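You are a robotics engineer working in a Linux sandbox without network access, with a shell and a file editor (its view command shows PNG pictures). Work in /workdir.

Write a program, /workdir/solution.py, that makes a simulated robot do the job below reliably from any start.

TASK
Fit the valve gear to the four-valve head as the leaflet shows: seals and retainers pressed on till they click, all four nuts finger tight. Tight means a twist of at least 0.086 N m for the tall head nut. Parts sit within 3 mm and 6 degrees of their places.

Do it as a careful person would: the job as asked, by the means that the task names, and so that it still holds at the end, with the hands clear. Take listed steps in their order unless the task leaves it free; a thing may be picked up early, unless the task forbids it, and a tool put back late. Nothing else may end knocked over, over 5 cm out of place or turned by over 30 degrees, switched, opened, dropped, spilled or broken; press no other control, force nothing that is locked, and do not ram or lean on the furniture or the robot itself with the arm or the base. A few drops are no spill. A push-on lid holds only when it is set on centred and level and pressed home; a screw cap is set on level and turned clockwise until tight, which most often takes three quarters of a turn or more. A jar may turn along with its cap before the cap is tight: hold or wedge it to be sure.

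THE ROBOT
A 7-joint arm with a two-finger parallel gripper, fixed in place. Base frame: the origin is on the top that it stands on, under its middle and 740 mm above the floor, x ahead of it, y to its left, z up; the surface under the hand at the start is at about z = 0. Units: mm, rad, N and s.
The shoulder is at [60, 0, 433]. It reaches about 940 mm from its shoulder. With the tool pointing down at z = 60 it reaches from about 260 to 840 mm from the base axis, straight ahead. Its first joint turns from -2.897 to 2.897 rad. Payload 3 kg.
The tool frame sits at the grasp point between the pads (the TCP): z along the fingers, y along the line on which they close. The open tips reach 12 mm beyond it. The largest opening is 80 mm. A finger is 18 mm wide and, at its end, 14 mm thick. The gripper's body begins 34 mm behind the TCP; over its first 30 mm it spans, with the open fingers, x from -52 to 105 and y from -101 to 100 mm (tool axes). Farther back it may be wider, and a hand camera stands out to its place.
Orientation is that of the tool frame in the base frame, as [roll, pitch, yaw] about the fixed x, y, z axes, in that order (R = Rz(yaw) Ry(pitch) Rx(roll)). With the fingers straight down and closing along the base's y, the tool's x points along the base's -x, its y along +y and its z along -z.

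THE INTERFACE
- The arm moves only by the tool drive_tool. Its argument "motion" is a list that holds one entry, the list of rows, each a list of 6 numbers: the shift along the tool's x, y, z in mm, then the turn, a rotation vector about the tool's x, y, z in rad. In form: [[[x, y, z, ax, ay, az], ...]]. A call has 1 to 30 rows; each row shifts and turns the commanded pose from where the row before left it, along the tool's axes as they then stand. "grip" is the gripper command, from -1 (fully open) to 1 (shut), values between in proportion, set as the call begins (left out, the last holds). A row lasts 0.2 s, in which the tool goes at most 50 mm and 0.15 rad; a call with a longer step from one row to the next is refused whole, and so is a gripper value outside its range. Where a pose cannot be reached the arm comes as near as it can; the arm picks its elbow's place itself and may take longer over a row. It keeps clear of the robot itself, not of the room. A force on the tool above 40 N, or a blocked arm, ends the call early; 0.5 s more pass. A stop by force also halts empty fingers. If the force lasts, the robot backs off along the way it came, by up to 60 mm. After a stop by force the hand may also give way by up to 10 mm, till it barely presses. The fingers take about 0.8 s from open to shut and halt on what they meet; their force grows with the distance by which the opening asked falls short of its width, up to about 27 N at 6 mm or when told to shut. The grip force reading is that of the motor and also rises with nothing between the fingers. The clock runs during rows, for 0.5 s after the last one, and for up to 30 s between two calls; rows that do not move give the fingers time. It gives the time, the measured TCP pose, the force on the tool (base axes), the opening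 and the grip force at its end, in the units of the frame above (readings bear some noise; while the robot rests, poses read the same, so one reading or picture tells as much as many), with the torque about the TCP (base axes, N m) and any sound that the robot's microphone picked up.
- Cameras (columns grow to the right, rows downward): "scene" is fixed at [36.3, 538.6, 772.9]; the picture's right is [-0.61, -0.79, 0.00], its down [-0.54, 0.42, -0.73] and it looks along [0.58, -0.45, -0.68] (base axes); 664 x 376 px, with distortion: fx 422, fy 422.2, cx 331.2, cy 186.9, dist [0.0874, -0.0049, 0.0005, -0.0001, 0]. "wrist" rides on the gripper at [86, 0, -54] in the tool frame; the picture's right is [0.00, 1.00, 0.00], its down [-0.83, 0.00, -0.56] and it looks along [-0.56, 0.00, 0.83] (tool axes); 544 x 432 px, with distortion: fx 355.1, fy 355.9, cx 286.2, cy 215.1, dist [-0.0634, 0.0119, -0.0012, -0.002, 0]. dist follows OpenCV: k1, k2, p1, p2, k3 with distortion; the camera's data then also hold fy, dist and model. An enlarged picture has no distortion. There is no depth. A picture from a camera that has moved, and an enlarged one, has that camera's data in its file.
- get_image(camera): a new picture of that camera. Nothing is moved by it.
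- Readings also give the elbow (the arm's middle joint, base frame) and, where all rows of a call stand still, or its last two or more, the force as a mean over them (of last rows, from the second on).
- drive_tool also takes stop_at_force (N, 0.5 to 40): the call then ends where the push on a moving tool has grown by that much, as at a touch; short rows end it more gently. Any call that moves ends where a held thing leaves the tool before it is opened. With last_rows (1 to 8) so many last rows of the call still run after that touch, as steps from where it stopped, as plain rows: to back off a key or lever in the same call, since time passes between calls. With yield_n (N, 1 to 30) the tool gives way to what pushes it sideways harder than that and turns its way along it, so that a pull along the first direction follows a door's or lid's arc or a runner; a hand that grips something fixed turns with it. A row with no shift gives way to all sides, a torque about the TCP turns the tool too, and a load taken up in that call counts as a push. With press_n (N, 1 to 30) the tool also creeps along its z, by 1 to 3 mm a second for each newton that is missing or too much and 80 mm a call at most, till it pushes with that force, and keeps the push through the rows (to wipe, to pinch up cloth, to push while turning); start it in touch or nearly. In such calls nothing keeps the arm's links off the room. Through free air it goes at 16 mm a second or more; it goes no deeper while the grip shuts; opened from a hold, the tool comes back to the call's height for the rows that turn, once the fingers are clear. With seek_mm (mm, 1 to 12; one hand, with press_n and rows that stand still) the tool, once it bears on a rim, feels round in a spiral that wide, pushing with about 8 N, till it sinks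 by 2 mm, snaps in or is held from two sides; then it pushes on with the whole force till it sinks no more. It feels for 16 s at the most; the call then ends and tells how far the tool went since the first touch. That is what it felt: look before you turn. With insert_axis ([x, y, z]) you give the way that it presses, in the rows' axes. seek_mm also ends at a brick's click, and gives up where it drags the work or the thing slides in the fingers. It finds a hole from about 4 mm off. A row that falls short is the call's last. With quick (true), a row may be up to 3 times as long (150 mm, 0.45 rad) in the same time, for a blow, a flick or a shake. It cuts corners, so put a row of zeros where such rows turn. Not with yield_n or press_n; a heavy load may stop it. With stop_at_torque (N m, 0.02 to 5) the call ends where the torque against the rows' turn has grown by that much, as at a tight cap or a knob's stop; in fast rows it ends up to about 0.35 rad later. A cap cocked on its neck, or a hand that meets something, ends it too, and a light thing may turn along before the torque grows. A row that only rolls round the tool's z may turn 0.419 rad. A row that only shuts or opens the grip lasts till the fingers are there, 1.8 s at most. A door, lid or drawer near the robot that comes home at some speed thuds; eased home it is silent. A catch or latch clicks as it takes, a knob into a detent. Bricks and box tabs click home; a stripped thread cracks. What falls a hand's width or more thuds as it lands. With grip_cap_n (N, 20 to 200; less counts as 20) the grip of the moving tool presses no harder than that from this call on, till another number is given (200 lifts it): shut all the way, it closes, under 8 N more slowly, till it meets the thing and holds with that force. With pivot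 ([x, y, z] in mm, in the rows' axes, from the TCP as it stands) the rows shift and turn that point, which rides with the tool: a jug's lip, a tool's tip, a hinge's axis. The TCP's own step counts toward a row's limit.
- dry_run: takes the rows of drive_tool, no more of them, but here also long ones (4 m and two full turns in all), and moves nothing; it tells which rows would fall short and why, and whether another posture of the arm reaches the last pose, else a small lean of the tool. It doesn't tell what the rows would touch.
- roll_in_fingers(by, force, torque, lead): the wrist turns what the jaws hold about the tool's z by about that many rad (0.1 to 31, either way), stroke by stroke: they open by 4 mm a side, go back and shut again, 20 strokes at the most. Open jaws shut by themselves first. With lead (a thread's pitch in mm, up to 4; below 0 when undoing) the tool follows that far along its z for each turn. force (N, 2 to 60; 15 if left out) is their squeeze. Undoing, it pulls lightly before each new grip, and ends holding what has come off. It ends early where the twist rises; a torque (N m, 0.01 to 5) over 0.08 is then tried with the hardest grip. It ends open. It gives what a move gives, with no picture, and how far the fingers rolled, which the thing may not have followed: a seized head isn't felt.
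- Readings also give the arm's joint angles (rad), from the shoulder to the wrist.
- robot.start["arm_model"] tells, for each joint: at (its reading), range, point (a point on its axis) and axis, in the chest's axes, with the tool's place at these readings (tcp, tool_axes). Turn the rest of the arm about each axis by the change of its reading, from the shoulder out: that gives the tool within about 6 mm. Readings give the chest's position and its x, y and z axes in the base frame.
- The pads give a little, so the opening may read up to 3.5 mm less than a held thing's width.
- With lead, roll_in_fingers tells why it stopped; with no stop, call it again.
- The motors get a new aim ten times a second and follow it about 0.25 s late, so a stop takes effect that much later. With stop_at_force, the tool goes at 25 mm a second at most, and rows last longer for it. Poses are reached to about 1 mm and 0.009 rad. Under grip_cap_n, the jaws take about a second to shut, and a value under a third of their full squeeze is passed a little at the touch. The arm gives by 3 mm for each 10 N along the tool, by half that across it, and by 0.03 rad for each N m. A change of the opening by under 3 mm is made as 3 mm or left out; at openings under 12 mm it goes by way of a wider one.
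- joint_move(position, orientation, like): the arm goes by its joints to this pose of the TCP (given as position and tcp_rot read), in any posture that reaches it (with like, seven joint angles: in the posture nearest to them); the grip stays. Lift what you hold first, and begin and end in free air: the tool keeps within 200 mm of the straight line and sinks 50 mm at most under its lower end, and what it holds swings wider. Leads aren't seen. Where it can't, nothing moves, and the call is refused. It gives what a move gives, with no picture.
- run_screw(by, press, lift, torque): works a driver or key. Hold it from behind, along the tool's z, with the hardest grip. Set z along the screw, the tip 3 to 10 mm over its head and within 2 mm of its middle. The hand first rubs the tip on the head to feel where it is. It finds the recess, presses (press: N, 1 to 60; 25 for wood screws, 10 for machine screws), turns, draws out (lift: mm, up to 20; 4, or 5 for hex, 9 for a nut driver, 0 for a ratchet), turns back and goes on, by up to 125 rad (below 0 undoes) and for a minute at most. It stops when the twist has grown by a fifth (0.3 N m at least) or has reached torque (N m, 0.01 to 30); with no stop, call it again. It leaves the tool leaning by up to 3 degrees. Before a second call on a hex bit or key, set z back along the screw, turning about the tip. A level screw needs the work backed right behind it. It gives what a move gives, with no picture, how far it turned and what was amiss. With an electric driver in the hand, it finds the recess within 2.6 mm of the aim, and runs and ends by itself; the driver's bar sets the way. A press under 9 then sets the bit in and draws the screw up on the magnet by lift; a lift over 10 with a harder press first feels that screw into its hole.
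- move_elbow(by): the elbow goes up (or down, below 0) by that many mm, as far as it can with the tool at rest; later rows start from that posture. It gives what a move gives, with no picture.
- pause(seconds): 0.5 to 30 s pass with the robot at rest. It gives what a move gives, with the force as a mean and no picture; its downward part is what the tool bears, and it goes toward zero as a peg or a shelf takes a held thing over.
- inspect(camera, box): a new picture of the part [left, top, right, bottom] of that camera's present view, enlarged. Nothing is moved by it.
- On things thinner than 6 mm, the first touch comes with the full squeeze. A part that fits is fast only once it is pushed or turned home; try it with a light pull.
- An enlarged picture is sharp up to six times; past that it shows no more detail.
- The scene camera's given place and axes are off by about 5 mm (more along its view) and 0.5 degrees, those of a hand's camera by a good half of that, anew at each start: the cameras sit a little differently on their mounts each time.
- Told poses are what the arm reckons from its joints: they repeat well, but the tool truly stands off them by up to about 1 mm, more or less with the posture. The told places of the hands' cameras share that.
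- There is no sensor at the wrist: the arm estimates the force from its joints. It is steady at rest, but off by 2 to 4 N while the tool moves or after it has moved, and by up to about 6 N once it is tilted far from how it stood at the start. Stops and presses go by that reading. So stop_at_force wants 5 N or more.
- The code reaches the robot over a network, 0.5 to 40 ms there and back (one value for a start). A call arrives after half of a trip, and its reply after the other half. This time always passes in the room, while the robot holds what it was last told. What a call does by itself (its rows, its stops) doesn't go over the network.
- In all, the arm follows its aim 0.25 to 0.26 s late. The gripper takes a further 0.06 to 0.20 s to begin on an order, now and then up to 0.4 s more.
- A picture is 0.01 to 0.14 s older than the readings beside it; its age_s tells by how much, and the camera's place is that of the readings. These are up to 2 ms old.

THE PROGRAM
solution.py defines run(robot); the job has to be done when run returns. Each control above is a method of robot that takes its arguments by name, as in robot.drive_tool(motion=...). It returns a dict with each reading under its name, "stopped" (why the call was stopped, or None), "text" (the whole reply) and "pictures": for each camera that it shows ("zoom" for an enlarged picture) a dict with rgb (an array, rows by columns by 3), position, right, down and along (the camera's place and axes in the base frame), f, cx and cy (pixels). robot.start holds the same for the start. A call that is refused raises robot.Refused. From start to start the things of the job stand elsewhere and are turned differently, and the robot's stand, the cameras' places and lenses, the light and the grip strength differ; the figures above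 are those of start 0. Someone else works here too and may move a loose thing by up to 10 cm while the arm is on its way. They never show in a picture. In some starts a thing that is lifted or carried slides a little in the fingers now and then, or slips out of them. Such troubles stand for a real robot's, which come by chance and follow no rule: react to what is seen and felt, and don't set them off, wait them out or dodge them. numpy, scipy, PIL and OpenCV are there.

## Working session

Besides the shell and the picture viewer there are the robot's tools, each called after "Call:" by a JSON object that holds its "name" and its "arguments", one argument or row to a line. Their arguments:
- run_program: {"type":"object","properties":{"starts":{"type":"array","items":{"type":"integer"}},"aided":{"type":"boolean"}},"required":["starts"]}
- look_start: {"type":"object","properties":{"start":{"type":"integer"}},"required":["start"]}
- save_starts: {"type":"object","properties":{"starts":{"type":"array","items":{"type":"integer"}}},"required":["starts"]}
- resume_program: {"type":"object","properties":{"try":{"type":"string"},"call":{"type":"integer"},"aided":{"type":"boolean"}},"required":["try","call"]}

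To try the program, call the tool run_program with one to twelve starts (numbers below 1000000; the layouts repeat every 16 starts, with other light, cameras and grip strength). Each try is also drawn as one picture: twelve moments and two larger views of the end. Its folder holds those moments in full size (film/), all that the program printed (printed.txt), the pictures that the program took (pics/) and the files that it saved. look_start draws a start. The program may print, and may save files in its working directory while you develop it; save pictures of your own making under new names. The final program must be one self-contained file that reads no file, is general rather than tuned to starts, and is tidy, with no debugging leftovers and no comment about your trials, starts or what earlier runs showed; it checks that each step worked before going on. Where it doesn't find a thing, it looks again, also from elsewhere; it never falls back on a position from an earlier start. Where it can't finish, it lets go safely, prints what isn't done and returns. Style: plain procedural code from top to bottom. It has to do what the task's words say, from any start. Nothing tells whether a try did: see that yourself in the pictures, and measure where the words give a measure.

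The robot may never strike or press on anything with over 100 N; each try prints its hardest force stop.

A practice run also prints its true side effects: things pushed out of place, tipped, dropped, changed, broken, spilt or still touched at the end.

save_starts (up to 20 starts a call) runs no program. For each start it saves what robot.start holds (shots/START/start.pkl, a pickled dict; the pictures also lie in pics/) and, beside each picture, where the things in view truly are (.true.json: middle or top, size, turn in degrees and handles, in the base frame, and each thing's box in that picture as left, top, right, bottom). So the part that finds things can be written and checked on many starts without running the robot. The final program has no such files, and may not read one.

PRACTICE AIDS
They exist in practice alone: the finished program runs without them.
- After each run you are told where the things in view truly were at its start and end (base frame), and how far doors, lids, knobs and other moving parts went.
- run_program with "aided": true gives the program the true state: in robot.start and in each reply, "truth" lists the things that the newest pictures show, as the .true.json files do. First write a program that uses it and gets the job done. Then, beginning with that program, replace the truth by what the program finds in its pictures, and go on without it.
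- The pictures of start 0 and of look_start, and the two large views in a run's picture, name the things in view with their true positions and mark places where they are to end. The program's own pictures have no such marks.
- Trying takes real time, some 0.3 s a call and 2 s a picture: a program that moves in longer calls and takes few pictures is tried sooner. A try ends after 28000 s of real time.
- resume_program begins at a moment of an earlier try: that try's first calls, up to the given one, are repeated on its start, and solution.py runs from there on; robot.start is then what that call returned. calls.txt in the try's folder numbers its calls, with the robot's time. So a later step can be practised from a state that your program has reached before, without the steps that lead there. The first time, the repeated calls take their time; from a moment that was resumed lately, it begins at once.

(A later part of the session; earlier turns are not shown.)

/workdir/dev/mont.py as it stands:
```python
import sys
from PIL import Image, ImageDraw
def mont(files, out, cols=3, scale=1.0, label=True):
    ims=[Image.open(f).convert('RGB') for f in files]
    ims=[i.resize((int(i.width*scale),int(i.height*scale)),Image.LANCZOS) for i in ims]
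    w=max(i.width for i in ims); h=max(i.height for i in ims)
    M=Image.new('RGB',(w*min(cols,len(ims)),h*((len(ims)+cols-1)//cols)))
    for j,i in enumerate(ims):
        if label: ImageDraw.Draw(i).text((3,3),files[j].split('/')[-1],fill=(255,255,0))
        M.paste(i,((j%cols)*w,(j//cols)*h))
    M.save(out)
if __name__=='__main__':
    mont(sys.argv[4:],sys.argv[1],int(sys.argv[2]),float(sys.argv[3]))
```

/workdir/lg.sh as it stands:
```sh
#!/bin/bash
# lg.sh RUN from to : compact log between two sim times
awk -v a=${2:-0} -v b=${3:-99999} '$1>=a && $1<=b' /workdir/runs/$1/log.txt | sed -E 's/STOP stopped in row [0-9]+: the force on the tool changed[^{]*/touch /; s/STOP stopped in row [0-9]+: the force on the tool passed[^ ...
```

```bash
cd /workdir && cat src/60_grasp.py
```

```text
# ---------------------------------------------------------------- taking parts and setting them down

# For fitting: the height of the finger tips over the part's origin, the width there, and the headings in the part's frame.
# The camshaft is held between its gear and the flange next to it, so that the fingers stay clear of the valves.
ROUND = range(0, 360, 10)
GRIPS = dict(seal=(-3.5, 13, ROUND), spring=(3, 23, ROUND), retainer=(2.2, 13, ROUND), dowel=(3, 12, ROUND),
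             nut=(-2, 13, range(0, 360, 60)), camshaft=(11.7, 26.8, (0, 180)), carrier=(30.5, 17.1, (90, 270)))
TILTS = np.radians([-32, -25, -20, -15, -10, -5, 0, 5, 10, 15, 20, 25, 30, 35, 40, 45, 50])


def clasp(point, heading, tilt, x, z):
    """The tool in a part's frame, holding it so that this point of it is at x, z between the pads."""
    return facing(point, np.radians(heading), np.radians(tilt)) @ shift(-x, 0, -z)


def fitting_grips(kind, rolls=range(-24, 25, 6)):
    """The grips by which a part goes into its seat. A grip is the tool's pose in the part's frame, a width and a price."""
    tips, width, headings = GRIPS[kind]
    if kind == 'camshaft':
        return [(clasp((0, -45.6, 0), h, t, 0, 12 + tips), width, 0) for h in headings for t in rolls]
    return [(clasp((0, 0, tips), h, 0, 0, 12), width, 0) for h in headings]


def turning_grips(kind, T):
    """Square grips by which a part can be moved to a better place or turned over."""
    if kind == 'camshaft':
        return [(H, width, 4) for H, width, _ in fitting_grips(kind, range(0, 360, 5))]
    if kind == 'carrier':
        return [(clasp((0, 0, 34), h, t, 0, z), *((17.1, 4) if h % 180 else (55.4, 4.5)))
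                for h in (0, 90, 180, 270) for t in range(-50, 51, 10) for z in (7, 9)]
    half, radius = SMALL[kind]
    up, out = T[2, :3], []
    F = spin('z', np.arctan2(up[1], up[0]) if np.hypot(*up[:2]) > 0.05 else 0) @ shift(z=-1.25 * (kind == 'retainer'))
    across, endwise = (F, 2 * radius + 1.5 * (kind == 'nut'), range(0, 360, 15)), (F @ spin('x', np.pi / 2), 2 * half, (0, 180))
    offsets = [(shift(-x, 0, -z), 4 + 0.01 * x ** 2 + 0.05 * z) for x in (-4, -2, 0, 2, 4) for z in (5, 7, 9)]
    for E, width, headings in (across, endwise):
        for H in (E @ clasp((0, 0, 0), h, t, 0, 0) for h in headings for t in range(0, 360, 5)):
            if up @ H[:3, 2] < -0.62 and abs(up @ H[:3, 1]) < 0.45:
                out += [(H @ offset, width, price) for offset, price in offsets]
    return out


def freeing_grips(kind, T):
    """Grips from any side and with less room to spare, for a part that has to be got out of a tight place."""
    if kind not in SMALL:
        centre, rolls, width = ((0, 0, 0), np.radians(range(0, 360, 10)), 26) if kind == 'camshaft' else ((0, 0, 34), [0], 14)
        return [(spin('y', a) @ clasp(centre, h, t, 0, z), width, 7)
                for a in rolls for h in (90, 270) for t in range(-50, 51, 5) for z in (4, 7, 10)]
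    ends, out = [np.split(corners, 2) for _, corners in MODELS[kind]['solids']], []
    points = np.concatenate([np.linspace(a, b, int(abs(b - a)[0, 2] / 1.3) + 2).reshape(-1, 3) for a, b in ends])
    offsets = np.array([(x, 0, z) for x in range(-9, 10, 3) for z in (6, 8, *range(10, 18))])
    for tool in (facing(T[:3, 3], h, t) for h in np.radians(range(0, 360, 10)) for t in np.radians(range(-50, 51, 10))):
        for H in (inverse(T) @ tool @ spin('x', lean) for lean in (-0.4, -0.2, 0, 0.2, 0.4)):
            x, y, z = np.moveaxis(points @ H[:3, :3] + offsets[:, None], 2, 0)
            depth = np.minimum(np.minimum(8.77 - abs(x), 12 - z), (17.8 - abs(x) - z) * 0.71)  # inside the pads' outline
            sides = np.where(depth > -0.7, [y, -y], -99)
            extent = sides.max(2)
            touching = sides > extent[..., None] - 0.5
            hold = (touching * depth).max(2).min(0)
            contacts = (touching * (x + 1j * z)).sum(2) / touching.sum(2)
            width, centre = extent.sum(0), (extent[0] - extent[1]) / 2
            price = 6 + 6 / np.maximum(hold, 0.1) + 0.2 * abs(contacts[0] - contacts[1]) + 0.3 * abs(width - 2 * min(SMALL[kind]))
            out += [(H @ pose((0, centre[i], 0) - offsets[i]), round(width[i]) - 3, price[i])
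                    for i in np.flatnonzero((hold > 0.8) & (width > 10))]
    return out


def opening(width):
    return min(width + 8, 80)


def rate(thing, grips, price):
    """The price of each grip, with what it takes to reach it and how near it comes to other things."""
    T, (tools, widths, own_price) = thing['T'], map(np.array, zip(*grips))
    tools = T @ tools
    price = np.where(tools[:, 2, 2] < -0.62, price + own_price + 6 * tools[:, 2, 1] ** 2, np.inf)
    for failed in thing['failed']:
        price += 3.0 * (np.sum(tools[:, :3, :3] * failed[:3, :3], (1, 2)) > 2.9)
    others, own = obstacles(thing), relief(shapes(thing['kind'], T), T[:3, 3], 260, 1, 0.3, 0)[0]
    for margin, spacing, fine in ((0, 30, np.inf), (0, 2.5, np.inf), (0.7, 2.5, 3), (2, 2.5, 2), (4, 2.5, 0.8), (7, 2.5, 0.3)):
        heights, corner, cell = relief(others, T[:3, 3], 260, 1, margin, min(margin + 0.3, 1.0))
        chart = np.maximum(heights, own), corner, cell
        for width in set(widths[np.isfinite(price)]):
            i = np.flatnonzero(np.isfinite(price) & (widths == width))
            price[i[headroom(chart, tools[i], hand_points(opening(width), spacing)) <= 0]] += fine
        i = np.flatnonzero(np.isfinite(price))
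        if spacing == 30 and len(i):
            _, first, same = np.unique(tools[i, :3, :3].reshape(-1, 9).round(2), axis=0, return_index=True, return_inverse=True)
            reach, over = (reachable(shift(z=z) @ tools[i[first]])[1] for z in (0, 45))
            price[i] += (reach + 0.3 * np.minimum(over, 5))[same.ravel()]
        elif len(i):
            price[price > price.min() + min(fine, 6) + 0.1] = np.inf
    return price


def outcomes(kind, grips):
    """For each grip the best way to set the part down: how much remains to be done then, and the tool's tilt."""
    G = inverse(np.array([grip[0] for grip in grips]))
    corners, hand, left = corners_of(kind)[::3], hand_points(30, 30), []
    for tilt in TILTS:
        up = facing((0, 0, 0), 0, tilt)[2]
        row = up @ G
        drop = (row[:, :3] @ corners.T).min(1) + row[:, 3] - (hand @ up[:3]).min() + 1
        lean = np.degrees(np.arccos(np.clip(row[:, 2], -1, 1)))
        if kind in ('spring', 'dowel'):
            lean = np.minimum(lean, 180 - lean)
        if kind == 'camshaft':
            todo = lean / 40 + (row[:, 1] / 0.1) ** 2
        else:
            rests = ((0, 35, 0), (129, 12, 4), (180, 15, 7)) if kind == 'retainer' else ((0, 14, 0), (90, 12, 4), (180, 14, 7))
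            todo = np.min([more + ((lean - at) / within) ** 2 for at, within, more in rests], 0)
        left.append(todo + (np.maximum(drop, 0) / 2.5) ** 2 + 0.3 * tilt ** 2)
    return np.min(left, 0), TILTS[np.argmin(left, 0)]


def approach(kind, seat, G):
    """Of the turns of a held part in its seat that leave room for the fingers, the easiest: its price and the part's pose."""
    turns = (0,) if kind == 'camshaft' else (0, np.pi)
    if kind in SMALL:
        heading = dict(dowel=-25, nut=78 if seat[0, 3] * seat[1, 3] > 0 else -18).get(kind, 90)
        turns = np.radians((heading, heading + 180)) - np.arctan2(-G[0, 1], -G[0, 0])
    seats = np.array([seat @ spin('z', a) for a in turns])
    tools = S['head'] @ seats @ inverse(G)
    price = reachable(shift(z=30) @ tools)[1] + (kind == 'nut') * np.minimum(reachable(tools @ spin('z', 1.1))[1], 99)
    return price.min(), seats[price.argmin()]


def plan(thing, seat):
    """How to take a part: straight to its seat if it can be, else to a free place where it will stand better."""
    kind, T = thing['kind'], thing['T']
    if kind in ('spring', 'dowel') and T[2, 2] < 0:
        T = thing['T'] = T @ spin('x', np.pi)
    way = dict(price=np.inf)
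    if seat is not None:
        grips, price = fitting_grips(kind), 0.0
        if kind == 'camshaft':
            price = np.array([approach(kind, seat, inverse(H))[0] + 3 * (1 + H[2, 2]) for H, _, _ in grips])
        price = rate(thing, grips, price)
        H, width, _ = grips[price.argmin()]
        way = dict(price=price.min(), H=H, width=width, direct=True, tilt=0.0)
    for source, worth_trying in ((turning_grips, 4), (freeing_grips, 11)):
        if way['price'] > worth_trying:
            grips = source(kind, T)
            left, tilts = outcomes(kind, grips)
            price = rate(thing, grips, left)
            H, width, _ = grips[price.argmin()]
            if price.min() < way['price']:
                way = dict(price=price.min(), H=H, width=width, direct=False, tilt=tilts[price.argmin()])
    return way if np.isfinite(way['price']) else None


def closeup(thing, radius):
    kind = thing['kind']
    span = 2 * radius + (30 if kind == 'spring' else 20 if kind in SMALL else 115)
    return screened(photo(middle(kind, thing['T']), span), thing)


def examine(thing):
    """Look closely at a part, from a second side if need be. If it isn't there, it is forgotten and counts as lost."""
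    kind, T, radius = thing['kind'], thing['T'], 25 if thing['tries'] else 14
    unlike, by = (0, 0, -1), 0.15
    for _ in range(2):
        if view(middle(kind, T), 170 if kind in SMALL else 240, unlike=unlike, by=by):
            pic = closeup(thing, radius)
            worth, share, seen = identify(kind, T[:3, 3], [pic], radius, [T])
            save('ex_%s_%d' % (kind, share * 100), pic, [(MODELS[kind], seen)]); log('  examine', kind, round(worth), round(share, 2), seen[:3, 3], (seen - T)[:3, 3], round(np.degrees(angle(seen[:3, 2], (0, 0, 1)))))  #D
            if share > SURE[kind]:
                thing.update(T=seen, pic=pic, share=max(share, thing['share']))
                return True
            unlike = pic['T'][:3, 2]
        by = 0.6
    refute(thing)
    return False


def refute(thing):
    forget(thing)
    S['refuted'].append((thing['kind'], thing['T']))
    S['lost'] = thing['kind'], thing['T'][:3, 3]


def alike(kind, T, near):
    """Of the poses that look the same as T, the nearest to the given one."""
    count = dict(carrier=2, nut=6).get(kind, 360)
    turns = np.outer(np.arange(count) * 2 * np.pi / count, (0, 0, 1))
    if kind == 'camshaft':
        turns = np.outer(np.linspace(-0.1, 0.1, 21), (0, 1, 0))
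    flips = [np.eye(4)] + [spin('x', np.pi)] * (kind in ('spring', 'dowel'))
    options = np.concatenate([(T @ F)[:3, :3] @ twist(turns) for F in flips])
    return pose(T[:3, 3], options[np.sum(options * near[:3, :3], (1, 2)).argmax()])


def aim_at(thing, seat):
    """Plan a grip and check the part's place from just above it. The plan comes back, or None."""
    kind = thing['kind']
    for _ in range(3):
        way = plan(thing, seat)
        thing['blocked'] = way is None
        if way is None:
            log('  BLOCKED')  #D
            return None
        log('  plan', round(way['price'], 2), 'width', way['width'], 'tool z', (thing['T'] @ way['H'])[:3, 2], 'G', inverse(way['H'])[:3, 3], 'direct' if way['direct'] else 'set %d' % np.degrees(way['tilt']))  #D
        tool = thing['T'] @ way['H']
        if not travel(shift(z=28) @ tool, opening(way['width'])):
            break
        pics = [closeup(thing, 10), thing['pic']]
        T = refined(kind, identify(kind, thing['T'][:3, 3], pics, 6, [thing['T']])[2], pics[:1])
        share = support(kind, T, pics[:1])
        save('hov_%s_%d' % (kind, share * 100), pics[0], [(MODELS[kind], T)]); log('  hover', round(share, 2), T[:3, 3] - thing['T'][:3, 3], round(np.degrees(angle(T[:3, 2], (0, 0, 1)))))  #D
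        if share < SURE[kind] - 0.08:
            break
        thing['T'] = alike(kind, T, thing['T'])
        if apart(thing['T'] @ way['H'], tool) < 2 and askew(thing['T'] @ way['H'], tool) < 0.06:
            return way
    log('  AIM FAILED')  #D
    thing['failed'].append(tool)
    return None


def take(thing, seat):
    """Pick a part up. False if it isn't in the hand afterwards."""
    thing['blocked'] = False
    way = examine(thing) and aim_at(thing, seat)
    if not way:
        return False
    kind, goal, width = thing['kind'], thing['T'] @ way['H'], way['width']
    drive(shift(z=20) @ goal)
    settle(goal, step=3, stop_at_force=10)
    G, squeeze = inverse(way['H']), 5 if kind == 'seal' else 0
    G[[0, 2], 3] = (inverse(S['tool']) @ thing['T'])[[0, 2], 3]
    log('  miss', vec(inverse(goal) @ S['tool']))  #D
    if apart(S['tool'], goal) < 2.5:
        jaws(squeeze)
        log('  gap', S['gap'], 'of', width); S['lifted'] = S['t']  #D
        if max(squeeze + 2, (width - 7) * way['direct']) < S['gap'] < width + 6:
            S['held'] = {**thing, **way, 'G': G, 'empty': squeeze + 1.5}
            if rise(goal[2, 3] + 14, 4, stop_at_force=18) or not S['held']:
                forget(thing)
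                return S['held'] is not None
        let_go(opening(width))
    log('  TAKE FAILED')  #D
    thing['failed'].append(goal)
    rise(goal[2, 3] + 35)
    return False


def pushes(thing):
    """Ways to push a part into the open with one finger, each with its price, the tool's pose behind it and its shift."""
    T, corners, hand, others = thing['T'], corners_of(thing['kind'], thing['T']), hand_points(80, 2.5), obstacles(thing)
    low, top, upper = corners[:, 2].min(), corners[:, 2].max(), hand[hand[:, 2] < -10]
    tight, roomy = (relief(others, T[:3, 3], 380, 1, margin, 1) for margin in (0.5, 3))
    at_tips = relief([s for s in others if s is not STAND[0]] + shapes(thing['kind'], T), T[:3, 3], 380, 1, 0.5, 1)
    room = (cv2.distanceTransform((tight[0] < top + 30).astype(np.uint8), cv2.DIST_L2, 5), *tight[1:])
    for d in level(circle(1, n=24), 0):
        track = np.array([pose(k * d) for k in range(15, 131, 5)])
        clear = (headroom(tight, track, corners + (0, 0, 2.5)) > 0) & [on_table(T[:3, 3] + 1.5 * U[:3, 3]) for U in track]
        track, behind = track[:np.argmin([*clear, False])], T[:3, 3] + d * ((corners - T[:3, 3]) @ d).min()
        tips = np.array([pose((*(behind - b * d)[:2], z)) for b in range(4, 26, 3) for z in np.linspace(low + 5, top - 1, 3)])
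        turns = [facing((0, 0, 0), np.arctan2(d[1], d[0]) + k * np.pi / 2, tilt) @ spin('x', lean) @ shift(0, side * 47, -12)
                 for k in range(4) for tilt in TILTS for lean in (-0.3, -0.15, 0, 0.15, 0.3) for side in (-1, 1)]
        tools = (tips[:, None] @ turns).reshape(-1, 4, 4)
        for chart, points in ((at_tips, hand[::60]), (tight, upper[::60]), (at_tips, hand), (tight, upper), (tight, hand - (0, 0, 25))):
            tools = tools[headroom(chart, tools, points) > 0]
        tools = tools[np.argsort(tools[:, 2, 3] + 20 * tools[:, 2, 2])[:150]]
        if len(tools) and len(track):
            count = np.cumprod([headroom(tight, U @ tools, hand) > 0 for U in track], 0).sum(0)
            moves = track[count - 1]
            price = reachable(tools)[1] + reachable(moves @ tools)[1] + 2 * (headroom(roomy, tools, upper) < 0)
            price += (tools[:, 2, 3] - low) / 10 + np.maximum(above(room, (moves @ T)[:, :3, 3] * (1, 1, 0)), -110) / 10
            yield from (way for way, n in zip(zip(price, tools, moves), count) if n and np.isfinite(way[0]))


def shove(thing):
    """Push a part that no grip reaches to a roomier place. False if there is no way to."""
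    _, tool, move = min(pushes(thing), key=lambda way: way[0], default=(0, None, None))
    log('  shove', tool is not None and (move[:3, 3], vec(tool)))  #D
    if tool is None or not travel(shift(z=15) @ tool @ shift(z=-25), 80):
        return False
    if drive(tool @ shift(z=-25), step=15) and drive(tool, step=3, stop_at_force=8):
        drive(move @ tool, step=5, stop_at_force=12)
        thing.update(T=pose((S['tool'] - tool)[:3, 3] * (1, 1, 0)) @ thing['T'], failed=[])
        drive(pose(-4 * unit(move[:3, 3])) @ S['aim'])
    drive(S['aim'] @ shift(z=-25), step=10)
    rise(S['aim'][2, 3] + 20)
    return True


def free_place(held):
    """A tool pose that sets the held part on a clear part of the board, off the table's edge and easy to take again."""
    kind, G, head, here = held['kind'], held['G'], S['head'][:2, 3], S['tool'][:2, 3]
    big, upright = kind not in SMALL, facing((0, 0, 0), 0, held['tilt'])
    corners = np.concatenate([corners for _, corners in shapes(kind, G)])
    height = -min(apply(upright, corners)[:, 2].min(), apply(upright, hand_points(30, 30))[:, 2].min() - 1)
    spot = np.array([(x, y, BOARD_TOP) for x in range(-300, 301, 15) for y in range(-110, 96, 15)], float)
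    places, edge = apply(S['board'], spot), np.minimum(349 - np.abs(spot[:, 0]), 139 - np.abs(spot[:, 1] + 10))
    heights, corner, cell = relief(obstacles(), head, 420, 3, 1, 0)
    room = cv2.distanceTransform((heights < BOARD_TOP + 2).astype(np.uint8), cv2.DIST_L2, 5) * cell
    room = -above((room, corner, cell), places * (1, 1, 0))
    price = np.maximum((100 if big else 65) - np.minimum(room, edge + 15), 0) / 12
    price += (np.maximum(np.abs(np.hypot(places[:, 0] - 60, places[:, 1]) - 480) - 90, 0) / 70) ** 2
    price += (np.linalg.norm(places[:, :2] - here, axis=1) + np.linalg.norm(places[:, :2] - head, axis=1)) / 400
    price += 2.0 * ((places[:, :2] - head) @ (here - head) < -1500) + np.maximum(-spot[:, 1], 0) / 60
    price += [sum(1.5 * (np.linalg.norm(p - q) < 50) for q in S['used']) for p in places]
    chosen = []
    for i in np.argsort(price):
        if room[i] > (66 if big else 24) and edge[i] > (60 if big else 20) and len(chosen) < 20:
            chosen += [i] * all(np.linalg.norm(places[i] - places[j]) > 25 for j in chosen)
    if not chosen:
        return None
    turns = [spin('z', a) @ upright for a in np.radians(np.arange(0, 360, 15))]
    tools = np.array([pose(places[i] + (*-(R @ G)[:2, 3], height)) @ R for i in chosen for R in turns])
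    Q, ease = reachable(tools)
    price = np.repeat(price[chosen], len(turns)) + ease + 0.2 * np.abs(Q - S['joints']).max(1)
    chart, hand = relief(obstacles(), head, 600, 2, 6, 0.5), hand_points(opening(held['width']), 5)
    price[headroom(chart, tools, hand) < 0] = np.inf
    again = []
    for T in tools @ G:
        axis = np.arctan2(T[1, 2], T[0, 2])
        if big:
            again.append([T @ H for H, _, _ in fitting_grips(kind, (-12, 12))])
        else:
            tilts = (0.85, -0.55) if abs(T[2, 2]) < 0.8 else (0, 0)
            again.append([facing(T[:3, 3] + (0, 0, 15), axis + k * np.pi, tilt) for k, tilt in enumerate(tilts)])
    again = np.reshape(again, (-1, 4, 4))
    awkward = (headroom(chart, again, hand) < 0) | (again[:, 2, 2] > -0.62)
    price += np.minimum(reachable(again)[1] + 3 * awkward, 4).reshape(len(tools), -1).min(1)
    return tools[price.argmin()] if np.isfinite(price.min()) else None


def let_go(gap):
    S['held'] = None
    jaws(gap)


def set_down():
    """Put the held part on a free place and let go of it. The part comes back as a loose thing, or None if it was lost."""
    held = S['held']
    for _ in range(3):
        goal = free_place(held)
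        log('  place', goal is not None and vec(inverse(S['head']) @ goal @ held['G']))  #D
        if goal is not None and travel(shift(z=15) @ goal) or not S['held']:
            break
        S['used'].append((S['tool'] if goal is None else goal @ held['G'])[:3, 3])
    else:
        goal = None
    if not S['held']:
        return None
    if goal is None:
        drive(pose((*S['aim'][:2, 3], 15), S['aim'][:3, :3]), step=3, stop_at_force=8)
    else:
        drive(shift(z=9) @ goal)
        drive(shift(z=-1) @ goal, step=2.5, stop_at_force=8)
    thing, S['lost'] = add(held['kind'], S['tool'] @ held['G'], tries=held['tries'] + 1), None
    S['used'].append(thing['T'][:3, 3])
    let_go(opening(held['width']))
    rise(S['aim'][2, 3] + 35, 10)
    return thing
```

```bash
cd /workdir && cat src/70_fit.py; ./lg.sh 032_start19 110 175 220
```

```text
# ---------------------------------------------------------------- fitting parts to the head

SEATS = ([(kind, shift(*at, z)) for kind, z in (('seal', 82.2), ('spring', 83.3), ('retainer', 104)) for at in STEMS]
         + [('camshaft', shift(z=BEARING_TOP))] + [('dowel', shift(*at, 92)) for at in STUDS[:2]]
         + [('carrier', shift(z=BEARING_TOP))] + [('nut', shift(*at, 120)) for at in STUDS])
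# The heights over its seat of a part just before it meets the head, and of the part where the fingers let go of it.
ENTRY = dict(seal=(36, 0.5), spring=(46, 0), retainer=(14, 0.7), camshaft=(24, 0), dowel=(39, 11.3), carrier=(34.5, 0),
             nut=(11, 7.9))
# For a push with the finger tips: their gap, the height of the part's top over its origin, and how far the arm may give.
PUSH = dict(seal=(7, 6, 19), spring=(15, 17, 0), retainer=(8, 6, 19), dowel=(9, 8.2, 13), carrier=(8, 40, 10))
RELEASE = dict(seal=20, spring=30, retainer=20, camshaft=34, dowel=15.5, carrier=24, nut=19)  # openings that fit in the head
CLICKS = ('seal', 'retainer')
FLAT = np.pi / 3
NUT_GRIP = 134.5  # the tool's height in the head's frame while it turns a nut
TIGHT = 0.15  # N m


def locate_head():
    """Bring the head's pose up to date from where the camera is; it has some play on its board."""
    pic = photo(apply(S['head'], (0, 0, 85)), 190)
    pic['screens'] += fitted_shapes()
    if S['held']:
        pic['screens'] += shapes(S['held']['kind'], pic['tool'] @ S['held']['G'])
    for radius, turns in ((4, (0,)), (30, (-0.08, -0.04, 0, 0.04, 0.08))):
        guesses = [pose((*S['head'][:2, 3], HEAD_LIFT)) @ spin('z', bearing(S['head']) + a) for a in turns]
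        _, share, T = search(MODELS['head'], guesses, [pic], radius, [1.5, 1, 0.6, 0.4, 0.3, 0.3], keep=2,
                             freedom=(3, 3, 0.01, 1e-5, 1e-5, 0.01))
        log('  head', round(share, 2), vec(inverse(S['head']) @ T)[[0, 1, 5]]); save('head_%d' % (share * 100), pic, [(MODELS['head'], T)])  #D
        if share > 0.55:
            S['head'] = T
            if apart(T, S['board']) > 4 or askew(T, S['board']) > 0.04:
                S['board'] = shift(z=-HEAD_LIFT) @ T
            return True
    return False


def steady():
    """Look at how the part sits in the fingers. False if it has slid or can't be made out."""
    held = S['held']
    kind, G, M = held['kind'], held['G'], MODELS[held['kind']]
    pic = photo(middle(kind, S['tool'] @ G), 50 if kind in SMALL else 135)
    tool, squash, fits = pic['tool'], np.diag([1, 0.73 if kind == 'seal' else 1, 1, 1]), []
    for z in (0, -2.5, 2.5, 5):
        T = fit(M, tool @ shift(z=z) @ squash @ G, [pic], [1.5] + FINE, (0.7, 0.5, 0.7, 0.02, 0.08, 0.02), tool[:3, :3])
        fits.append((np.divide(*agreement(M, T, [pic])) - 0.05 * (z != 0), inverse(tool) @ T))
    share, seen = max(fits, key=lambda c: c[0])
    save('in_%s_%d' % (kind, share * 100), pic, [(M, tool @ seen)])  #D
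    seen = pose(seen[:3, 3], twist(rotvec((inverse(squash) @ seen)[:3, :3])))
    log('  inhand', round(share, 2), (seen - G)[:3, 3], np.degrees(rotvec(seen[:3, :3] @ G[:3, :3].T)))  #D
    if share < SURE[kind] - 0.05:
        return False
    held['G'] = seen
    axis = 1 if kind == 'camshaft' else 2
    if apart(seen, G) > (1.5 if kind in SMALL else 3) or angle(seen[:3, axis], G[:3, axis]) > 0.09 or seen[2, 2] > -0.86:
        return False
    if kind in SMALL:
        held['G'] = pose(seen[:3, 3], G[:3, :3])
    return True


def lower(goal, force, beyond=2.5):
    """Go straight down to a tool pose, feeling round for the way in where it sticks. How high the tool ends over it."""
    held = S['held']
    for radius in (1.0, 1.8, 0):
        drive(shift(z=-beyond) @ goal, step=3, stop_at_force=force)
        left = S['tool'][2, 3] - goal[2, 3]
        log('  lower', round(left, 1), 'F', round(S['force'], 1), 'miss', (S['tool'] - goal)[:2, 3])  #D
        if left < 1.7 or not radius or S['held'] is not held:
            return left
        here = shift(z=left - 3) @ goal
        drive(*[shift(x, y) @ here for x, y in circle(radius, n=8)], here)


def push_home(kind, seat):
    """Push on a part's top with the finger tips, till it clicks if it should. False if it isn't felt in its seat."""
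    (gap, top, hardest), entry = PUSH[kind], ENTRY[kind][0]
    heading, point = np.arctan2(-S['aim'][0, 1], S['aim'][1, 1]), apply(seat, (0, 0, top + 12))
    for again in range(3):
        if again:
            jaws(RELEASE[kind])
            rise(point[2] + entry + 10)
            locate_head()
        goal = facing(apply(S['head'], point), heading)
        settle(shift(z=entry if again else 6) @ goal, step=10, stop_at_force=10)
        jaws(gap)
        left = lower(goal, 9, 7)
        for give in range(7, hardest + 1, 3):
            if not -3 < left < 5.5 or not drive(shift(z=-give) @ goal, step=3):
                break
            left = S['tool'][2, 3] - goal[2, 3]
            log('  press', give, round(left, 1), 'F', round(S['force'], 1))  #D
            if S['clicked'] if kind in CLICKS else left < 0.9:
                break
        if S['clicked'] if kind in CLICKS else -3 < left < 1.7:
            return True
        if again and left < -3:
            return False
    if kind in SMALL:
        S['jammed'] = left > 2.5
        S['doubts'] += [f'no click was heard from a {kind}'] * (kind in CLICKS and not S['jammed'])
    return kind in SMALL and not S['jammed']


def seen_in_seat(kind, seat, heights=(0,), turns=(0,)):
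    """The pose in which a part shows at its seat, in the seat's frame, or None."""
    M, T = MODELS[kind], S['head'] @ seat
    pic = screened(photo(middle(kind, T) + (0, 0, np.mean(heights)), 45 if kind in SMALL else 140))
    freedom = (0.4, 0.4, 2, 0.005, 0.005, 0.2) if kind in SMALL else (1, 1, 3, 0.05, 0.05, 0.02)
    fits = [fit(M, T @ shift(z=z) @ spin('z', a), [pic], FINE, freedom, T[:3, :3]) for z in heights for a in turns]
    share, seen = max(((np.divide(*agreement(M, U, [pic])), U) for U in fits), key=lambda c: c[0])
    if kind == 'camshaft':
        _, share, seen = rolled(seen, [pic])
    log('  seen', round(share, 2), vec(inverse(T) @ seen)); save('seen_%s_%d' % (kind, share * 100), pic, [(M, seen)])  #D
    return inverse(T) @ seen if share > SURE[kind] else None


def nut_height(seat):
    seen = seen_in_seat('nut', seat, np.arange(0, 9, 1.3), np.radians((0, 15, 30, 45)))
    return None if seen is None else seen[2, 3]


def tighten(start):
    """Roll a nut on in short strokes from this tool pose till the twist has risen twice running. False if it doesn't."""
    tight = 0
    for _ in range(50):
        reply = note(S['robot'].roll_in_fingers(by=1.04, force=15, torque=TIGHT, lead=1.5))
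        log('    roll', round(S['tool'][2, 3], 1), S['gap'], reply['fingers rolled'], reply['strokes'], reply['stopped'])  #D
        S['aim'] = S['tool']
        if S['gap'] < 10:
            return False
        drive(start, turn=0.36)
        tight = tight + 1 if reply['stopped'] and 'twist' in reply['stopped'] else 0
        if tight == 2:
            return True
    return False


def screw_down(seat):
    """Run the nut down its stud a flat at a time, in the sector that the carrier leaves to the fingers, and tighten it."""
    start, lowest = S['aim'], apply(S['head'], (0, 0, NUT_GRIP))[2]
    drive(start @ spin('z', FLAT), turn=0.2)
    let_go(RELEASE['nut'])
    drive(start, turn=0.36)
    strokes, before = 8, 99
    for _ in range(8):
        for _ in range(strokes):
            start = shift(z=-min(0.25, start[2, 3] - lowest)) @ start
            drive(S['aim'], start @ spin('z', FLAT), turn=0.36, gap=0)
            gripped = S['gap'] > 10
            if not gripped or S['force'] > 12: log('    stroke', S['gap'], round(S['force'], 1))  #D
            drive(S['aim'], start, turn=0.36, gap=RELEASE['nut'])
            if not gripped:
                return False
        height = nut_height(seat)
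        if height is None or height < 1.5 or height > before - 0.2:
            break
        strokes, before = int(np.clip((height - 0.8) / 0.3, 1, 12)), height
    done = tighten(start) and (nut_height(seat) or 0) < 2.5
    S['jammed'] = not done and S['gap'] > 10
    return done


def retighten(seat):
    """Try a nut once more, now that the others pull on the carrier too. False if it isn't felt to be tight."""
    H = clasp((0, 0, NUT_GRIP - seat[2, 3]), 0, 0, 0, 0)
    grip = approach('nut', seat, inverse(H))[1] @ H
    if not (travel(shift(z=30) @ S['head'] @ grip, RELEASE['nut']) and locate_head()):
        return False
    start = S['head'] @ grip
    done = settle(shift(z=10) @ start) and drive(start, step=3, stop_at_force=8) and tighten(start)
    jaws(RELEASE['nut'])
    rise(start[2, 3] + 30, 10)
    return done


def insert(seat):
    """Bring the held part into its seat and check that it is there. False if it is still in the hand, or lost."""
    held = S['held']
    kind, lenient, (entry, release) = held['kind'], held['tries'] > 5, ENTRY[held['kind']]
    turned = approach(kind, seat, held['G'])[1]
    if not (steady() or lenient) or not travel(shift(z=entry + 20) @ S['head'] @ turned @ inverse(held['G'])):
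        return False
    if not locate_head() or not (steady() or lenient):
        return False
    goal, S['clicked'] = S['head'] @ turned @ inverse(held['G']), False
    settle(shift(z=entry) @ goal)
    if S['held']:
        left = lower(shift(z=release) @ goal, 22 if kind == 'seal' else 10, 0 if kind == 'dowel' else 2.5)
        if S['held'] and left > (2.5 if kind in ('nut', 'camshaft', 'carrier') else 5):
            rise(goal[2, 3] + entry + 15, 5)
            return False
    if kind == 'nut':
        if not S['held']:
            jaws(RELEASE[kind])
            drive(shift(z=release) @ goal, step=3, stop_at_force=8)
        done = screw_down(seat)
        jaws(RELEASE[kind])
    else:
        if S['held']:
            drive(shift(z=S['tool'][2, 3] - goal[2, 3]) @ goal)
        let_go(RELEASE[kind])
        done = kind in PUSH and (S['clicked'] and kind in CLICKS or push_home(kind, seat))
    rise(goal[2, 3] + entry + 20, 10)
    if kind == 'camshaft':
        seen = seen_in_seat(kind, seat, (0, 4))
        done = seen is not None and np.linalg.norm(seen[:3, 3]) < 2 and askew(seen, np.eye(4)) < 0.08
    elif S['jammed'] and kind in PUSH:
        seen = seen_in_seat(kind, seat, (0, 3, 6))
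        done = seen is not None and seen[2, 3] < 2.5
        S['jammed'] = not done
    S['lost'] = None
    if not done: log('  INSERT FAILED')  #D
    if not done and kind in SMALL:
        S['lost'] = kind, (S['head'] @ seat)[:3, 3]
    elif not done:
        add(kind, S['head'] @ seat, tries=held['tries'] + 1)
    return done


def make_room(thing):
    """Free a part that no grip reaches: move the neighbour that is in the way, or else push the part itself."""
    log('MAKE ROOM')  #D
    others = sorted((t for t in S['things'] if t is not thing), key=lambda t: apart(t['T'], thing['T']))
    others, culprits = [t for t in others[:4] if apart(t['T'], thing['T']) < 150], []
    for other in others:
        forget(other)
        if not culprits and plan(thing, None):
            culprits.append(other)
        S['things'].append(other)
    if any(take(other, None) for other in culprits) or not shove(thing) and any(take(other, None) for other in others):
        set_down()


def fit_part(kind, seat):
    """Fetch a part of this kind, stand it the right way up if need be, and fit it."""
    thing = None
    for _ in range(25):
        if S['lost']:
            lost, S['lost'] = S['lost'], None
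            seek(*lost)
        if not loose(kind):
            seek(kind)
        if not loose(kind):
            return False
        thing = thing or min(loose(kind), key=lambda t: t['tries'] - t['share'] + apart(t['T'], S['head']) / 1000
                             - 3 * (ground(t['T'][:3, 3]) > PLATE_TOP))
        if take(thing, seat):
            if S['held']['direct'] and insert(seat):
                S['fitted'].append((kind, seat))
                return True
            if S['jammed']:
                return False
            thing = set_down() if S['held'] else None
            continue
        thing['tries'] += 1
        if len(thing['failed']) > 4:
            refute(thing)
        elif thing['blocked'] and all(other['blocked'] for other in loose(kind)):
            make_room(thing)
        thing = None
    return False


def assemble():
    """Do the job. Why it can't be finished comes back, or None."""
    if not find_bench():
        return 'the head and its leaflet were not found'
    survey(list(COUNT))
    log('missing', {k: missing(k) for k in COUNT if missing(k)}); dump('survey')  #D
    for kind, seat in SEATS:
        log('=====', kind, seat[:3, 3])  #D
        if not fit_part(kind, seat):
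            return f'a {kind} ' + ('is jammed' if S['jammed'] else 'could not be fitted' if loose(kind) else 'was not found')
        dump('s%02d' % (len(S['fitted']) - 1))  #D
    for kind, seat in SEATS[-COUNT['nut']:]:
        log('===== retighten', seat[:3, 3])  #D
        if not (retighten(seat) or retighten(seat)):
            S['doubts'].append('a nut could not be tried a second time')


def run(robot):
    begin(robot)
    try:
        trouble = assemble()
    except robot.Refused as refusal:
        trouble = f'the robot refused a call ({refusal})'
    if S['held']:
        set_down()
    rise(S['aim'][2, 3] + 60)
    jaws(80)
    left = [kind for kind, _ in SEATS[len(S['fitted']):]]
    if left:
        print(f'Stopped because {trouble}. Not fitted:', ', '.join(f'{left.count(k)} x {k}' for k in COUNT if k in left))
    else:
        print('The valve gear is fitted and all four nuts are tight.')
    for doubt in S['doubts']:
        print(f'Not certain: {doubt}.')
 110.1 miss [-0.03 0.01 -0.35 0.03 0.13 0.01]
 111.2 gap 55.9 of 55.4
 112.5 place [ 269.99 -49.99 11.67 0.04 -0.11 -149.93]
 116.7 ! p [177. 313.2 64.9] F [-1.2 2.7 -2.5] gap 55.9 touch 
 122.4 resync [-2.71 -0.09 -3.36 0.13 0.4 -0.04]
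 122.4 examine dowel 62 0.89 [169.36 113.8 8. ] [-0.17 -0.12 -0. ] 0
 122.4 BLOCKED
 122.4 MAKE ROOM
 122.4 shove (array([60., 0., 0.]), array([ 159.51, 158.48, 29.47, -3.82, -139.67, -10.5 ]))
 138.5 ! p [194.3 158.4 31.7] F [-0.8 1.5 0.3] gap 79.9 40N 
 145.9 examine dowel 60 0.88 [198.46 113.32 8. ] [-5.68 -0.4 0. ] 0
 145.9 plan 10.24 width 9 tool z [-0.56 -0.32 -0.77] G [-9. -0. 16.] set 40
 152.9 hover 0.87 [-0.29 -0.35 0. ] 0
 155.1 ! p [200.5 114.9 27.5] F [-0.9 2.3 0.1] gap 17.0 40N 
 157.2 miss [ 1.25 0.52 -0.85 0.16 -0.06 -0.3 ]
 158.3 gap 10.8 of 9
 159.6 place [-165.02 40.02 19.16 -0. -0.1 -104.98]
```

```bash
cd /workdir && grep -n "40 N\|40N" runs/032_start19/log.txt | cut -c1-500; ls runs/032_start19 | head -50; tail -5 runs/032_start19/printed.txt; grep -n "138\.\|155\.\|13[0-9]\." runs/032_start19/calls.txt | cut -c1-330 | head -20; grep -c "above 40\|40 N" runs/031_start*/log.txt
```

```text
50: 138.5     ! p [194.3 158.4  31.7] F [-0.8  1.5  0.3] gap 79.9 STOP stopped in row 9: the force on the tool passed its limit at 40 N (the readings are from after the stop); the c 
54: 155.1     ! p [200.5 114.9  27.5] F [-0.9  2.3  0.1] gap 17.0 STOP stopped in row 7: the force on the tool passed its limit at 40 N (the readings are from after the stop); the c 
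calls.txt
d0004_001_bench.jpg
d0004_001_bench.pkl
d0007_002_wide.jpg
d0007_002_wide.pkl
d0007_003_big_camshaft_68.jpg
d0007_003_big_camshaft_68.pkl
d0007_004_spring_86.jpg
d0007_004_spring_86.pkl
d0007_005_seal_85.jpg
d0007_005_seal_85.pkl
d0007_006_seal_58.jpg
d0007_006_seal_58.pkl
d0007_007_spring_96.jpg
d0007_007_spring_96.pkl
d0007_008_spring_97.jpg
d0007_008_spring_97.pkl
d0007_009_spring_98.jpg
d0007_009_spring_98.pkl
d0007_010_nut_83.jpg
d0007_010_nut_83.pkl
d0007_011_nut_91.jpg
d0007_011_nut_91.pkl
d0007_012_retainer_86.jpg
d0007_012_retainer_86.pkl
d0007_013_seal_83.jpg
d0007_013_seal_83.pkl
d0007_014_retainer_87.jpg
d0007_014_retainer_87.pkl
d0007_015_nut_32.jpg
d0007_015_nut_32.pkl
d0007_016_nut_81.jpg
d0007_016_nut_81.pkl
d0007_017_nut_79.jpg
d0007_017_nut_79.pkl
d0007_018_dowel_80.jpg
d0007_018_dowel_80.pkl
d0007_019_dowel_47.jpg
d0007_019_dowel_47.pkl
d0007_020_dowel_33.jpg
d0007_020_dowel_33.pkl
d0007_021_dowel_20.jpg
d0007_021_dowel_20.pkl
d0007_022_dowel_0.jpg
d0007_022_dowel_0.pkl
d0045_023_wide.jpg
d0045_023_wide.pkl
d0045_024_big_carrier_86.jpg
d0045_024_big_carrier_86.pkl
d0045_025_dowel_26.jpg
73:73 134.5 s drive_tool
74:74 136.2 s drive_tool
75:75 138.5 s drive_tool
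84:84 155.1 s drive_tool
runs/031_start0/log.txt:1
runs/031_start10/log.txt:1
runs/031_start11/log.txt:0
runs/031_start13/log.txt:0
runs/031_start15/log.txt:1
runs/031_start2/log.txt:0
runs/031_start3/log.txt:0
runs/031_start4/log.txt:1
runs/031_start5/log.txt:0
runs/031_start7/log.txt:0
runs/031_start8/log.txt:2
runs/031_start9/log.txt:0
```

```bash
cd /workdir && grep -h "40 N" runs/032_start19/log.txt | cut -c1-900; grep -h -B3 -A2 "40 N" runs/031_start*/log.txt | cut -c1-260; ls runs/032_start19 | tail -30; sed -n 70,90p runs/032_start19/calls.txt; cat runs/032_start19/printed.txt | tail
```

```text
 138.5     ! p [194.3 158.4  31.7] F [-0.8  1.5  0.3] gap 79.9 STOP stopped in row 9: the force on the tool passed its limit at 40 N (the readings are from after the stop); the c 
 155.1     ! p [200.5 114.9  27.5] F [-0.9  2.3  0.1] gap 17.0 STOP stopped in row 7: the force on the tool passed its limit at 40 N (the readings are from after the stop); the c 
1720.8   plan 5.02 width 14.5 tool z [-0.2  -0.74 -0.64] G [-2.  0.  9.] set -32
1724.3   hover 0.71 [-0.08 -0.15  0.  ] 90
1734.9   miss [ 1.5  -0.29 -0.83 -0.39  0.13 -0.4 ]
1734.9     ! p [435.1 128.3  27.7] F [0.9 0.1 0.9] gap 14.2 STOP stopped in row 1: the force on the tool passed its limit at 40 N (the readings are from after the stop); the c 
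1736.2   gap 14.2 of 14.5
1737.5   place [-105.18 -109.99   20.4     2.12    7.81   30.47]
--
 694.1   examine retainer 74 0.82 [268.17 111.24   6.  ] [-0.65 -0.49  0.  ] 0
 694.1   plan 5.12 width 22.0 tool z [-0.32  0.28 -0.91] G [-3.47  0.    7.87] set 20
 699.8   hover 0.84 [-0.22  0.45  0.  ] 0
 703.0     ! p [268.  111.2  15.2] F [ 0.6  1.4 -0.4] gap 30.2 STOP stopped in row 5: the force on the tool passed its limit at 40 N (the readings are from after the stop); the c 
 704.8   miss [ 0.09 -0.33 -0.62  0.02  0.21 -0.11]
 705.7   gap 21.0 of 22.0
--
 310.5   examine seal 100 0.9 [859.97 169.04   6.  ] [-0.03 -0.4   0.  ] 0
 310.5   plan 5.04 width 13.0 tool z [ 0.42 -0.   -0.91] G [2. 0. 9.] set -25
 318.3   hover 0.83 [0.79 0.82 0.  ] 0
 324.5     ! p [858.5 169.7  15.3] F [1.2 0.3 0.4] gap 20.8 STOP stopped in row 4: the force on the tool passed its limit at 40 N (the readings are from after the stop); the c 
 326.1   miss [ 0.12 -0.18 -0.38 -0.05  0.19  0.08]
 327.5   gap 8.2 of 13.0
--
1060.6   plan 1.05 width 17.1 tool z [-0.  0. -1.] G [ 0.   0.  42.5] direct
1065.7   hover 0.67 [-0.17  0.45 -1.09] 0
1069.3   miss [ 0.04 -0.23 -0.07  0.15  0.19  0.  ]
1069.3     ! p [ 295.3 -183.7   53.1] F [0.7 1.2 5.8] gap 17.7 STOP stopped in row 1: the force on the tool passed its limit at 40 N (the readings are from after the stop); the c 
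1070.2   gap 17.7 of 17.1
1071.5   inhand 0.15 [ 0.08 -0.13 -0.14] [-0.23  0.73  0.32]
--
 796.6   examine camshaft 149 0.67 [340.19 225.02  34.75] [-0.44 -0.32 -0.53] 1
 796.6   plan 0.04 width 26.8 tool z [-0.02 -0.   -1.  ] G [ -0.  -45.6  23.7] direct
 802.2   hover 0.76 [ 0.09  0.18 -0.02] 0
 806.3     ! p [340.1 270.7  58. ] F [-1.3  1.8  0.1] gap 34.7 STOP stopped in row 5: the force on the tool passed its limit at 40 N (the readings are from after the stop); the c 
 808.5   miss [ 0.39 -0.11  0.41 -0.06 -0.13  0.15]
 809.4   gap 26.2 of 26.8
--
1000.0   examine carrier 383 0.79 [219.96 294.88  11.76] [0.13 0.03 0.02] 0
1000.0   plan 4.39 width 17.1 tool z [-0.29  0.18 -0.94] G [11.63 -0.   40.95] set -20
1009.7   hover 0.71 [-0.05  0.02  0.42] 0
1011.8     ! p [223.5 293.4  55.9] F [0.1 0.2 2.8] gap 25.1 STOP stopped in row 4: the force on the tool passed its limit at 40 N (the readings are from after the stop); the c 
1013.3   miss [ 0.47 -0.48 -1.51  0.09 -0.   -0.1 ]
1014.4   gap 17.7 of 17.1
d0045_029_retainer_51.pkl
d0071_030_wide.jpg
d0071_030_wide.pkl
d0071_031_seal_75.jpg
d0071_031_seal_75.pkl
d0071_032_seal_83.jpg
d0071_032_seal_83.pkl
d0071_033_retainer_81.jpg
d0071_033_retainer_81.pkl
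d0071_034_retainer_83.jpg
d0071_034_retainer_83.pkl
d0088_035_ex_dowel_89.jpg
d0088_035_ex_dowel_89.pkl
d0102_036_ex_carrier_83.jpg
d0102_036_ex_carrier_83.pkl
d0106_037_hov_carrier_71.jpg
d0106_037_hov_carrier_71.pkl
d0122_038_ex_dowel_88.jpg
d0122_038_ex_dowel_88.pkl
d0145_039_ex_dowel_87.jpg
d0145_039_ex_dowel_87.pkl
d0152_040_hov_dowel_87.jpg
d0152_040_hov_dowel_87.pkl
film
film.png
log.txt
pics
printed.txt
solution.py
survey.pkl
70 119.9 s drive_tool
71 122.4 s drive_tool
72 122.4 s inspect
73 134.5 s drive_tool
74 136.2 s drive_tool
75 138.5 s drive_tool
76 140.7 s drive_tool
77 141.4 s drive_tool
78 142.5 s drive_tool
79 143.4 s drive_tool
80 145.9 s drive_tool
81 145.9 s inspect
82 152.9 s drive_tool
83 152.9 s inspect
84 155.1 s drive_tool
85 157.2 s drive_tool
86 158.3 s drive_tool
87 159.6 s drive_tool
88 160.9 s drive_tool
89 166.4 s drive_tool
90 168.0 s drive_tool
```

```bash
cd /workdir && python3 dev/mont.py /tmp/m.png 3 1.0 runs/032_start19/d0122_038_ex_dowel_88.jpg runs/032_start19/d0145_039_ex_dowel_87.jpg runs/032_start19/d0152_040_hov_dowel_87.jpg; cat dev/off.py; cat dev/t_push.py; cat exp/dbg.py; cat exp/shove.py
```

```text
"""offline helpers: load saved debug pictures into the program's state"""
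import sys, glob, pickle, os, re
sys.path.insert(0, '/workdir')
import numpy as np, cv2
import solution as P
from solution import *
P.log = lambda *a: None
P.save = lambda *a, **k: None
TRUTH = pickle.load(open('/workdir/data/truth.pkl', 'rb'))
NAMES = {'valve spring':'spring','camshaft':'camshaft','hollow dowel':'dowel','rocker carrier':'carrier','stem seal':'seal','spring retainer':'retainer','tall head nut':'nut'}
_cur = [None]
def state(run, name='survey'):
    restore(None, '/workdir/runs/%s/%s.pkl' % (run, name)); _cur[0] = run
def load(f, kind=None, near=None):
    run = f.split('/')[-2]
    if _cur[0] != run: state(run)
    d, poses = pickle.load(open(f, 'rb'))
    S.update({k: v for k, v in d['state'].items() if v is not None}); S['gap'] = d['gap']; S['tool'] = d['tool']
    S['things'] = [dict(kind=k, T=T, share=1, tries=0) for k, T in d['things']]
    S['held'] = d['held'] and dict(kind=d['held'][0], G=d['held'][1])
    pic = dict(rgb=cv2.imdecode(d['jpg'], 1), f=d['f'], c=d['c'], T=d['T'], tool=d['tool'], screens=placed(hand_solids(d['gap']), d['tool']))
    return pic, poses
def nearest(kind, p, within=30):
    c = [t for t in S['things'] if t['kind'] == kind and np.linalg.norm(t['T'][:3, 3] - p) < within]
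    return min(c, key=lambda t: np.linalg.norm(t['T'][:3, 3] - p)) if c else None
def truth(f, kind, p):
    s = int(re.search(r'start(\d+)', f).group(1)) % 16
    c = [t for t in TRUTH[s] if NAMES.get(t['name']) == kind]
    return min(c, key=lambda t: np.linalg.norm(np.array(t['centre']) - p)) if c else None
def sheet(ims, cols=4, scale=0.7, out='/tmp/m.png'):
    ims = [cv2.resize(i, None, fx=scale, fy=scale, interpolation=cv2.INTER_AREA) for i in ims]
    h, w = max(i.shape[0] for i in ims), max(i.shape[1] for i in ims)
    M = np.zeros((h * ((len(ims) + cols - 1) // cols), w * min(cols, len(ims)), 3), np.uint8)
    for j, i in enumerate(ims): M[j // cols * h:j // cols * h + i.shape[0], j % cols * w:j % cols * w + i.shape[1]] = i
    cv2.imwrite(out, M[..., ::-1])
def label(im, text):
    im = im.copy(); cv2.putText(im, text, (4, 20), 0, 0.6, (255, 255, 0), 2); return im
from off import *
import time
pic, poses = load(sys.argv[1])
for t in S['things']: t['failed'] = []
t = min(S['things'], key=lambda t: apart(t['T'], poses[0])); t['T'] = poses[0]
for k in range(4):
    t0 = time.time(); r = sorted(pushes(t), key=lambda c: c[0]); print(time.time() - t0, len(r))
    for p, tool, U in r[:3]: print(round(p, 2), U[:3, 3], tool[:3, 3], 'z', tool[:3, 2], 'x', tool[:3, 0], 'y', tool[:3, 1], apply(tool, [(0, 47, 12), (0, -47, 12)]).round().tolist())
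    t['T'] = pose(r[0][2][:3,3] - 2 * unit(r[0][2][:3,3])) @ t['T']; w = plan(t, None); print(t['T'][:3,3], w and w['price'])
    if w: break


import pickle, time
np.set_printoptions(precision=2, suppress=True, linewidth=170)
def vec(T): return np.r_[T[:3,3], np.degrees(rotvec(T[:3,:3]))]
def log(*a):
    with open('log.txt', 'a') as f: print('%6.1f' % S.get('t', 0), *a, file=f)
def brief(r, tag=''):
    log(tag, 'p', np.array(r['position']), 'F', np.array(r['force']), 'gap', r['finger_gap'], 'STOP %s' % r['stopped'][:110] if r['stopped'] else '',
          {k: v for k, v in r.items() if not k.startswith('stopped') and k not in ('t','position','force','wrist_torque','finger_gap','gripper_force','pictures','text','truth','arm_model','tcp_rot','joint angles','elbow','chest position','chest axes','stops so far','mean force',"joints allow a turn about the tool's z of")} or '')
    return r
def drawn(pic, items=()):
    im = pic['rgb'].copy()
    for M, T in items:
        for u, v in outline(M, T, pic)[1][::2]:
            cv2.circle(im, (int(u*16), int(v*16)), 12, (255,0,255), -1, cv2.LINE_AA, 4)
    return im
def save(name, pic, items=()):
    S['n'] = S.get('n', 0) + 1; name = 'd%04d_%03d_%s' % (S['t'], S['n'], name)
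    cv2.imwrite(name + '.jpg', drawn(pic, items)[..., ::-1])
    small = {k: v for k, v in pic.items() if k in ('f', 'c', 'T', 'tool')}
    small.update(jpg=cv2.imencode('.jpg', pic['rgb'], [cv2.IMWRITE_JPEG_QUALITY, 95])[1], gap=S['gap'], state={k: S.get(k) for k in ('head', 'board', 'leaflet', 'fitted', 'camera', 'wood')},
                 things=[(t['kind'], t['T']) for t in S['things']], held=S['held'] and (S['held']['kind'], S['held']['G']))
    pickle.dump((small, [T for M, T in items]), open(name + '.pkl', 'wb'))
def dump(name='state'):
    D = {k: v for k, v in S.items() if k not in ('robot', 'maps')}
    D['things'] = [{k: v for k, v in t.items() if k != 'pic'} for t in S['things']]
    D['lens'] = {**S['lens'], 'rgb': np.broadcast_to(np.uint8(0), (1, 1, 3)), 'shape': S['lens']['rgb'].shape}
    pickle.dump(D, open(name + '.pkl', 'wb')); log('cpu', round(time.process_time()))
def restore(robot, path):
    S.update(pickle.load(open(path, 'rb'))); S['robot'] = robot; S['lens']['rgb'] = np.zeros(S['lens']['shape'], np.uint8)
    if robot: note({'stopped': None, **robot.start})


def run(robot):
    begin(robot)
    find_bench(); survey(list(COUNT)); dump('survey')
    for _ in range(8):
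        if S['lost']:
            lost, S['lost'] = S['lost'], None
            seek(*lost)
        thing = min(loose('dowel'), key=lambda t: t['T'][0, 3])
        if take(thing, None):
            set_down(); break
        thing['tries'] += 1
        if thing['blocked']: make_room(thing)
    rise(200)
```

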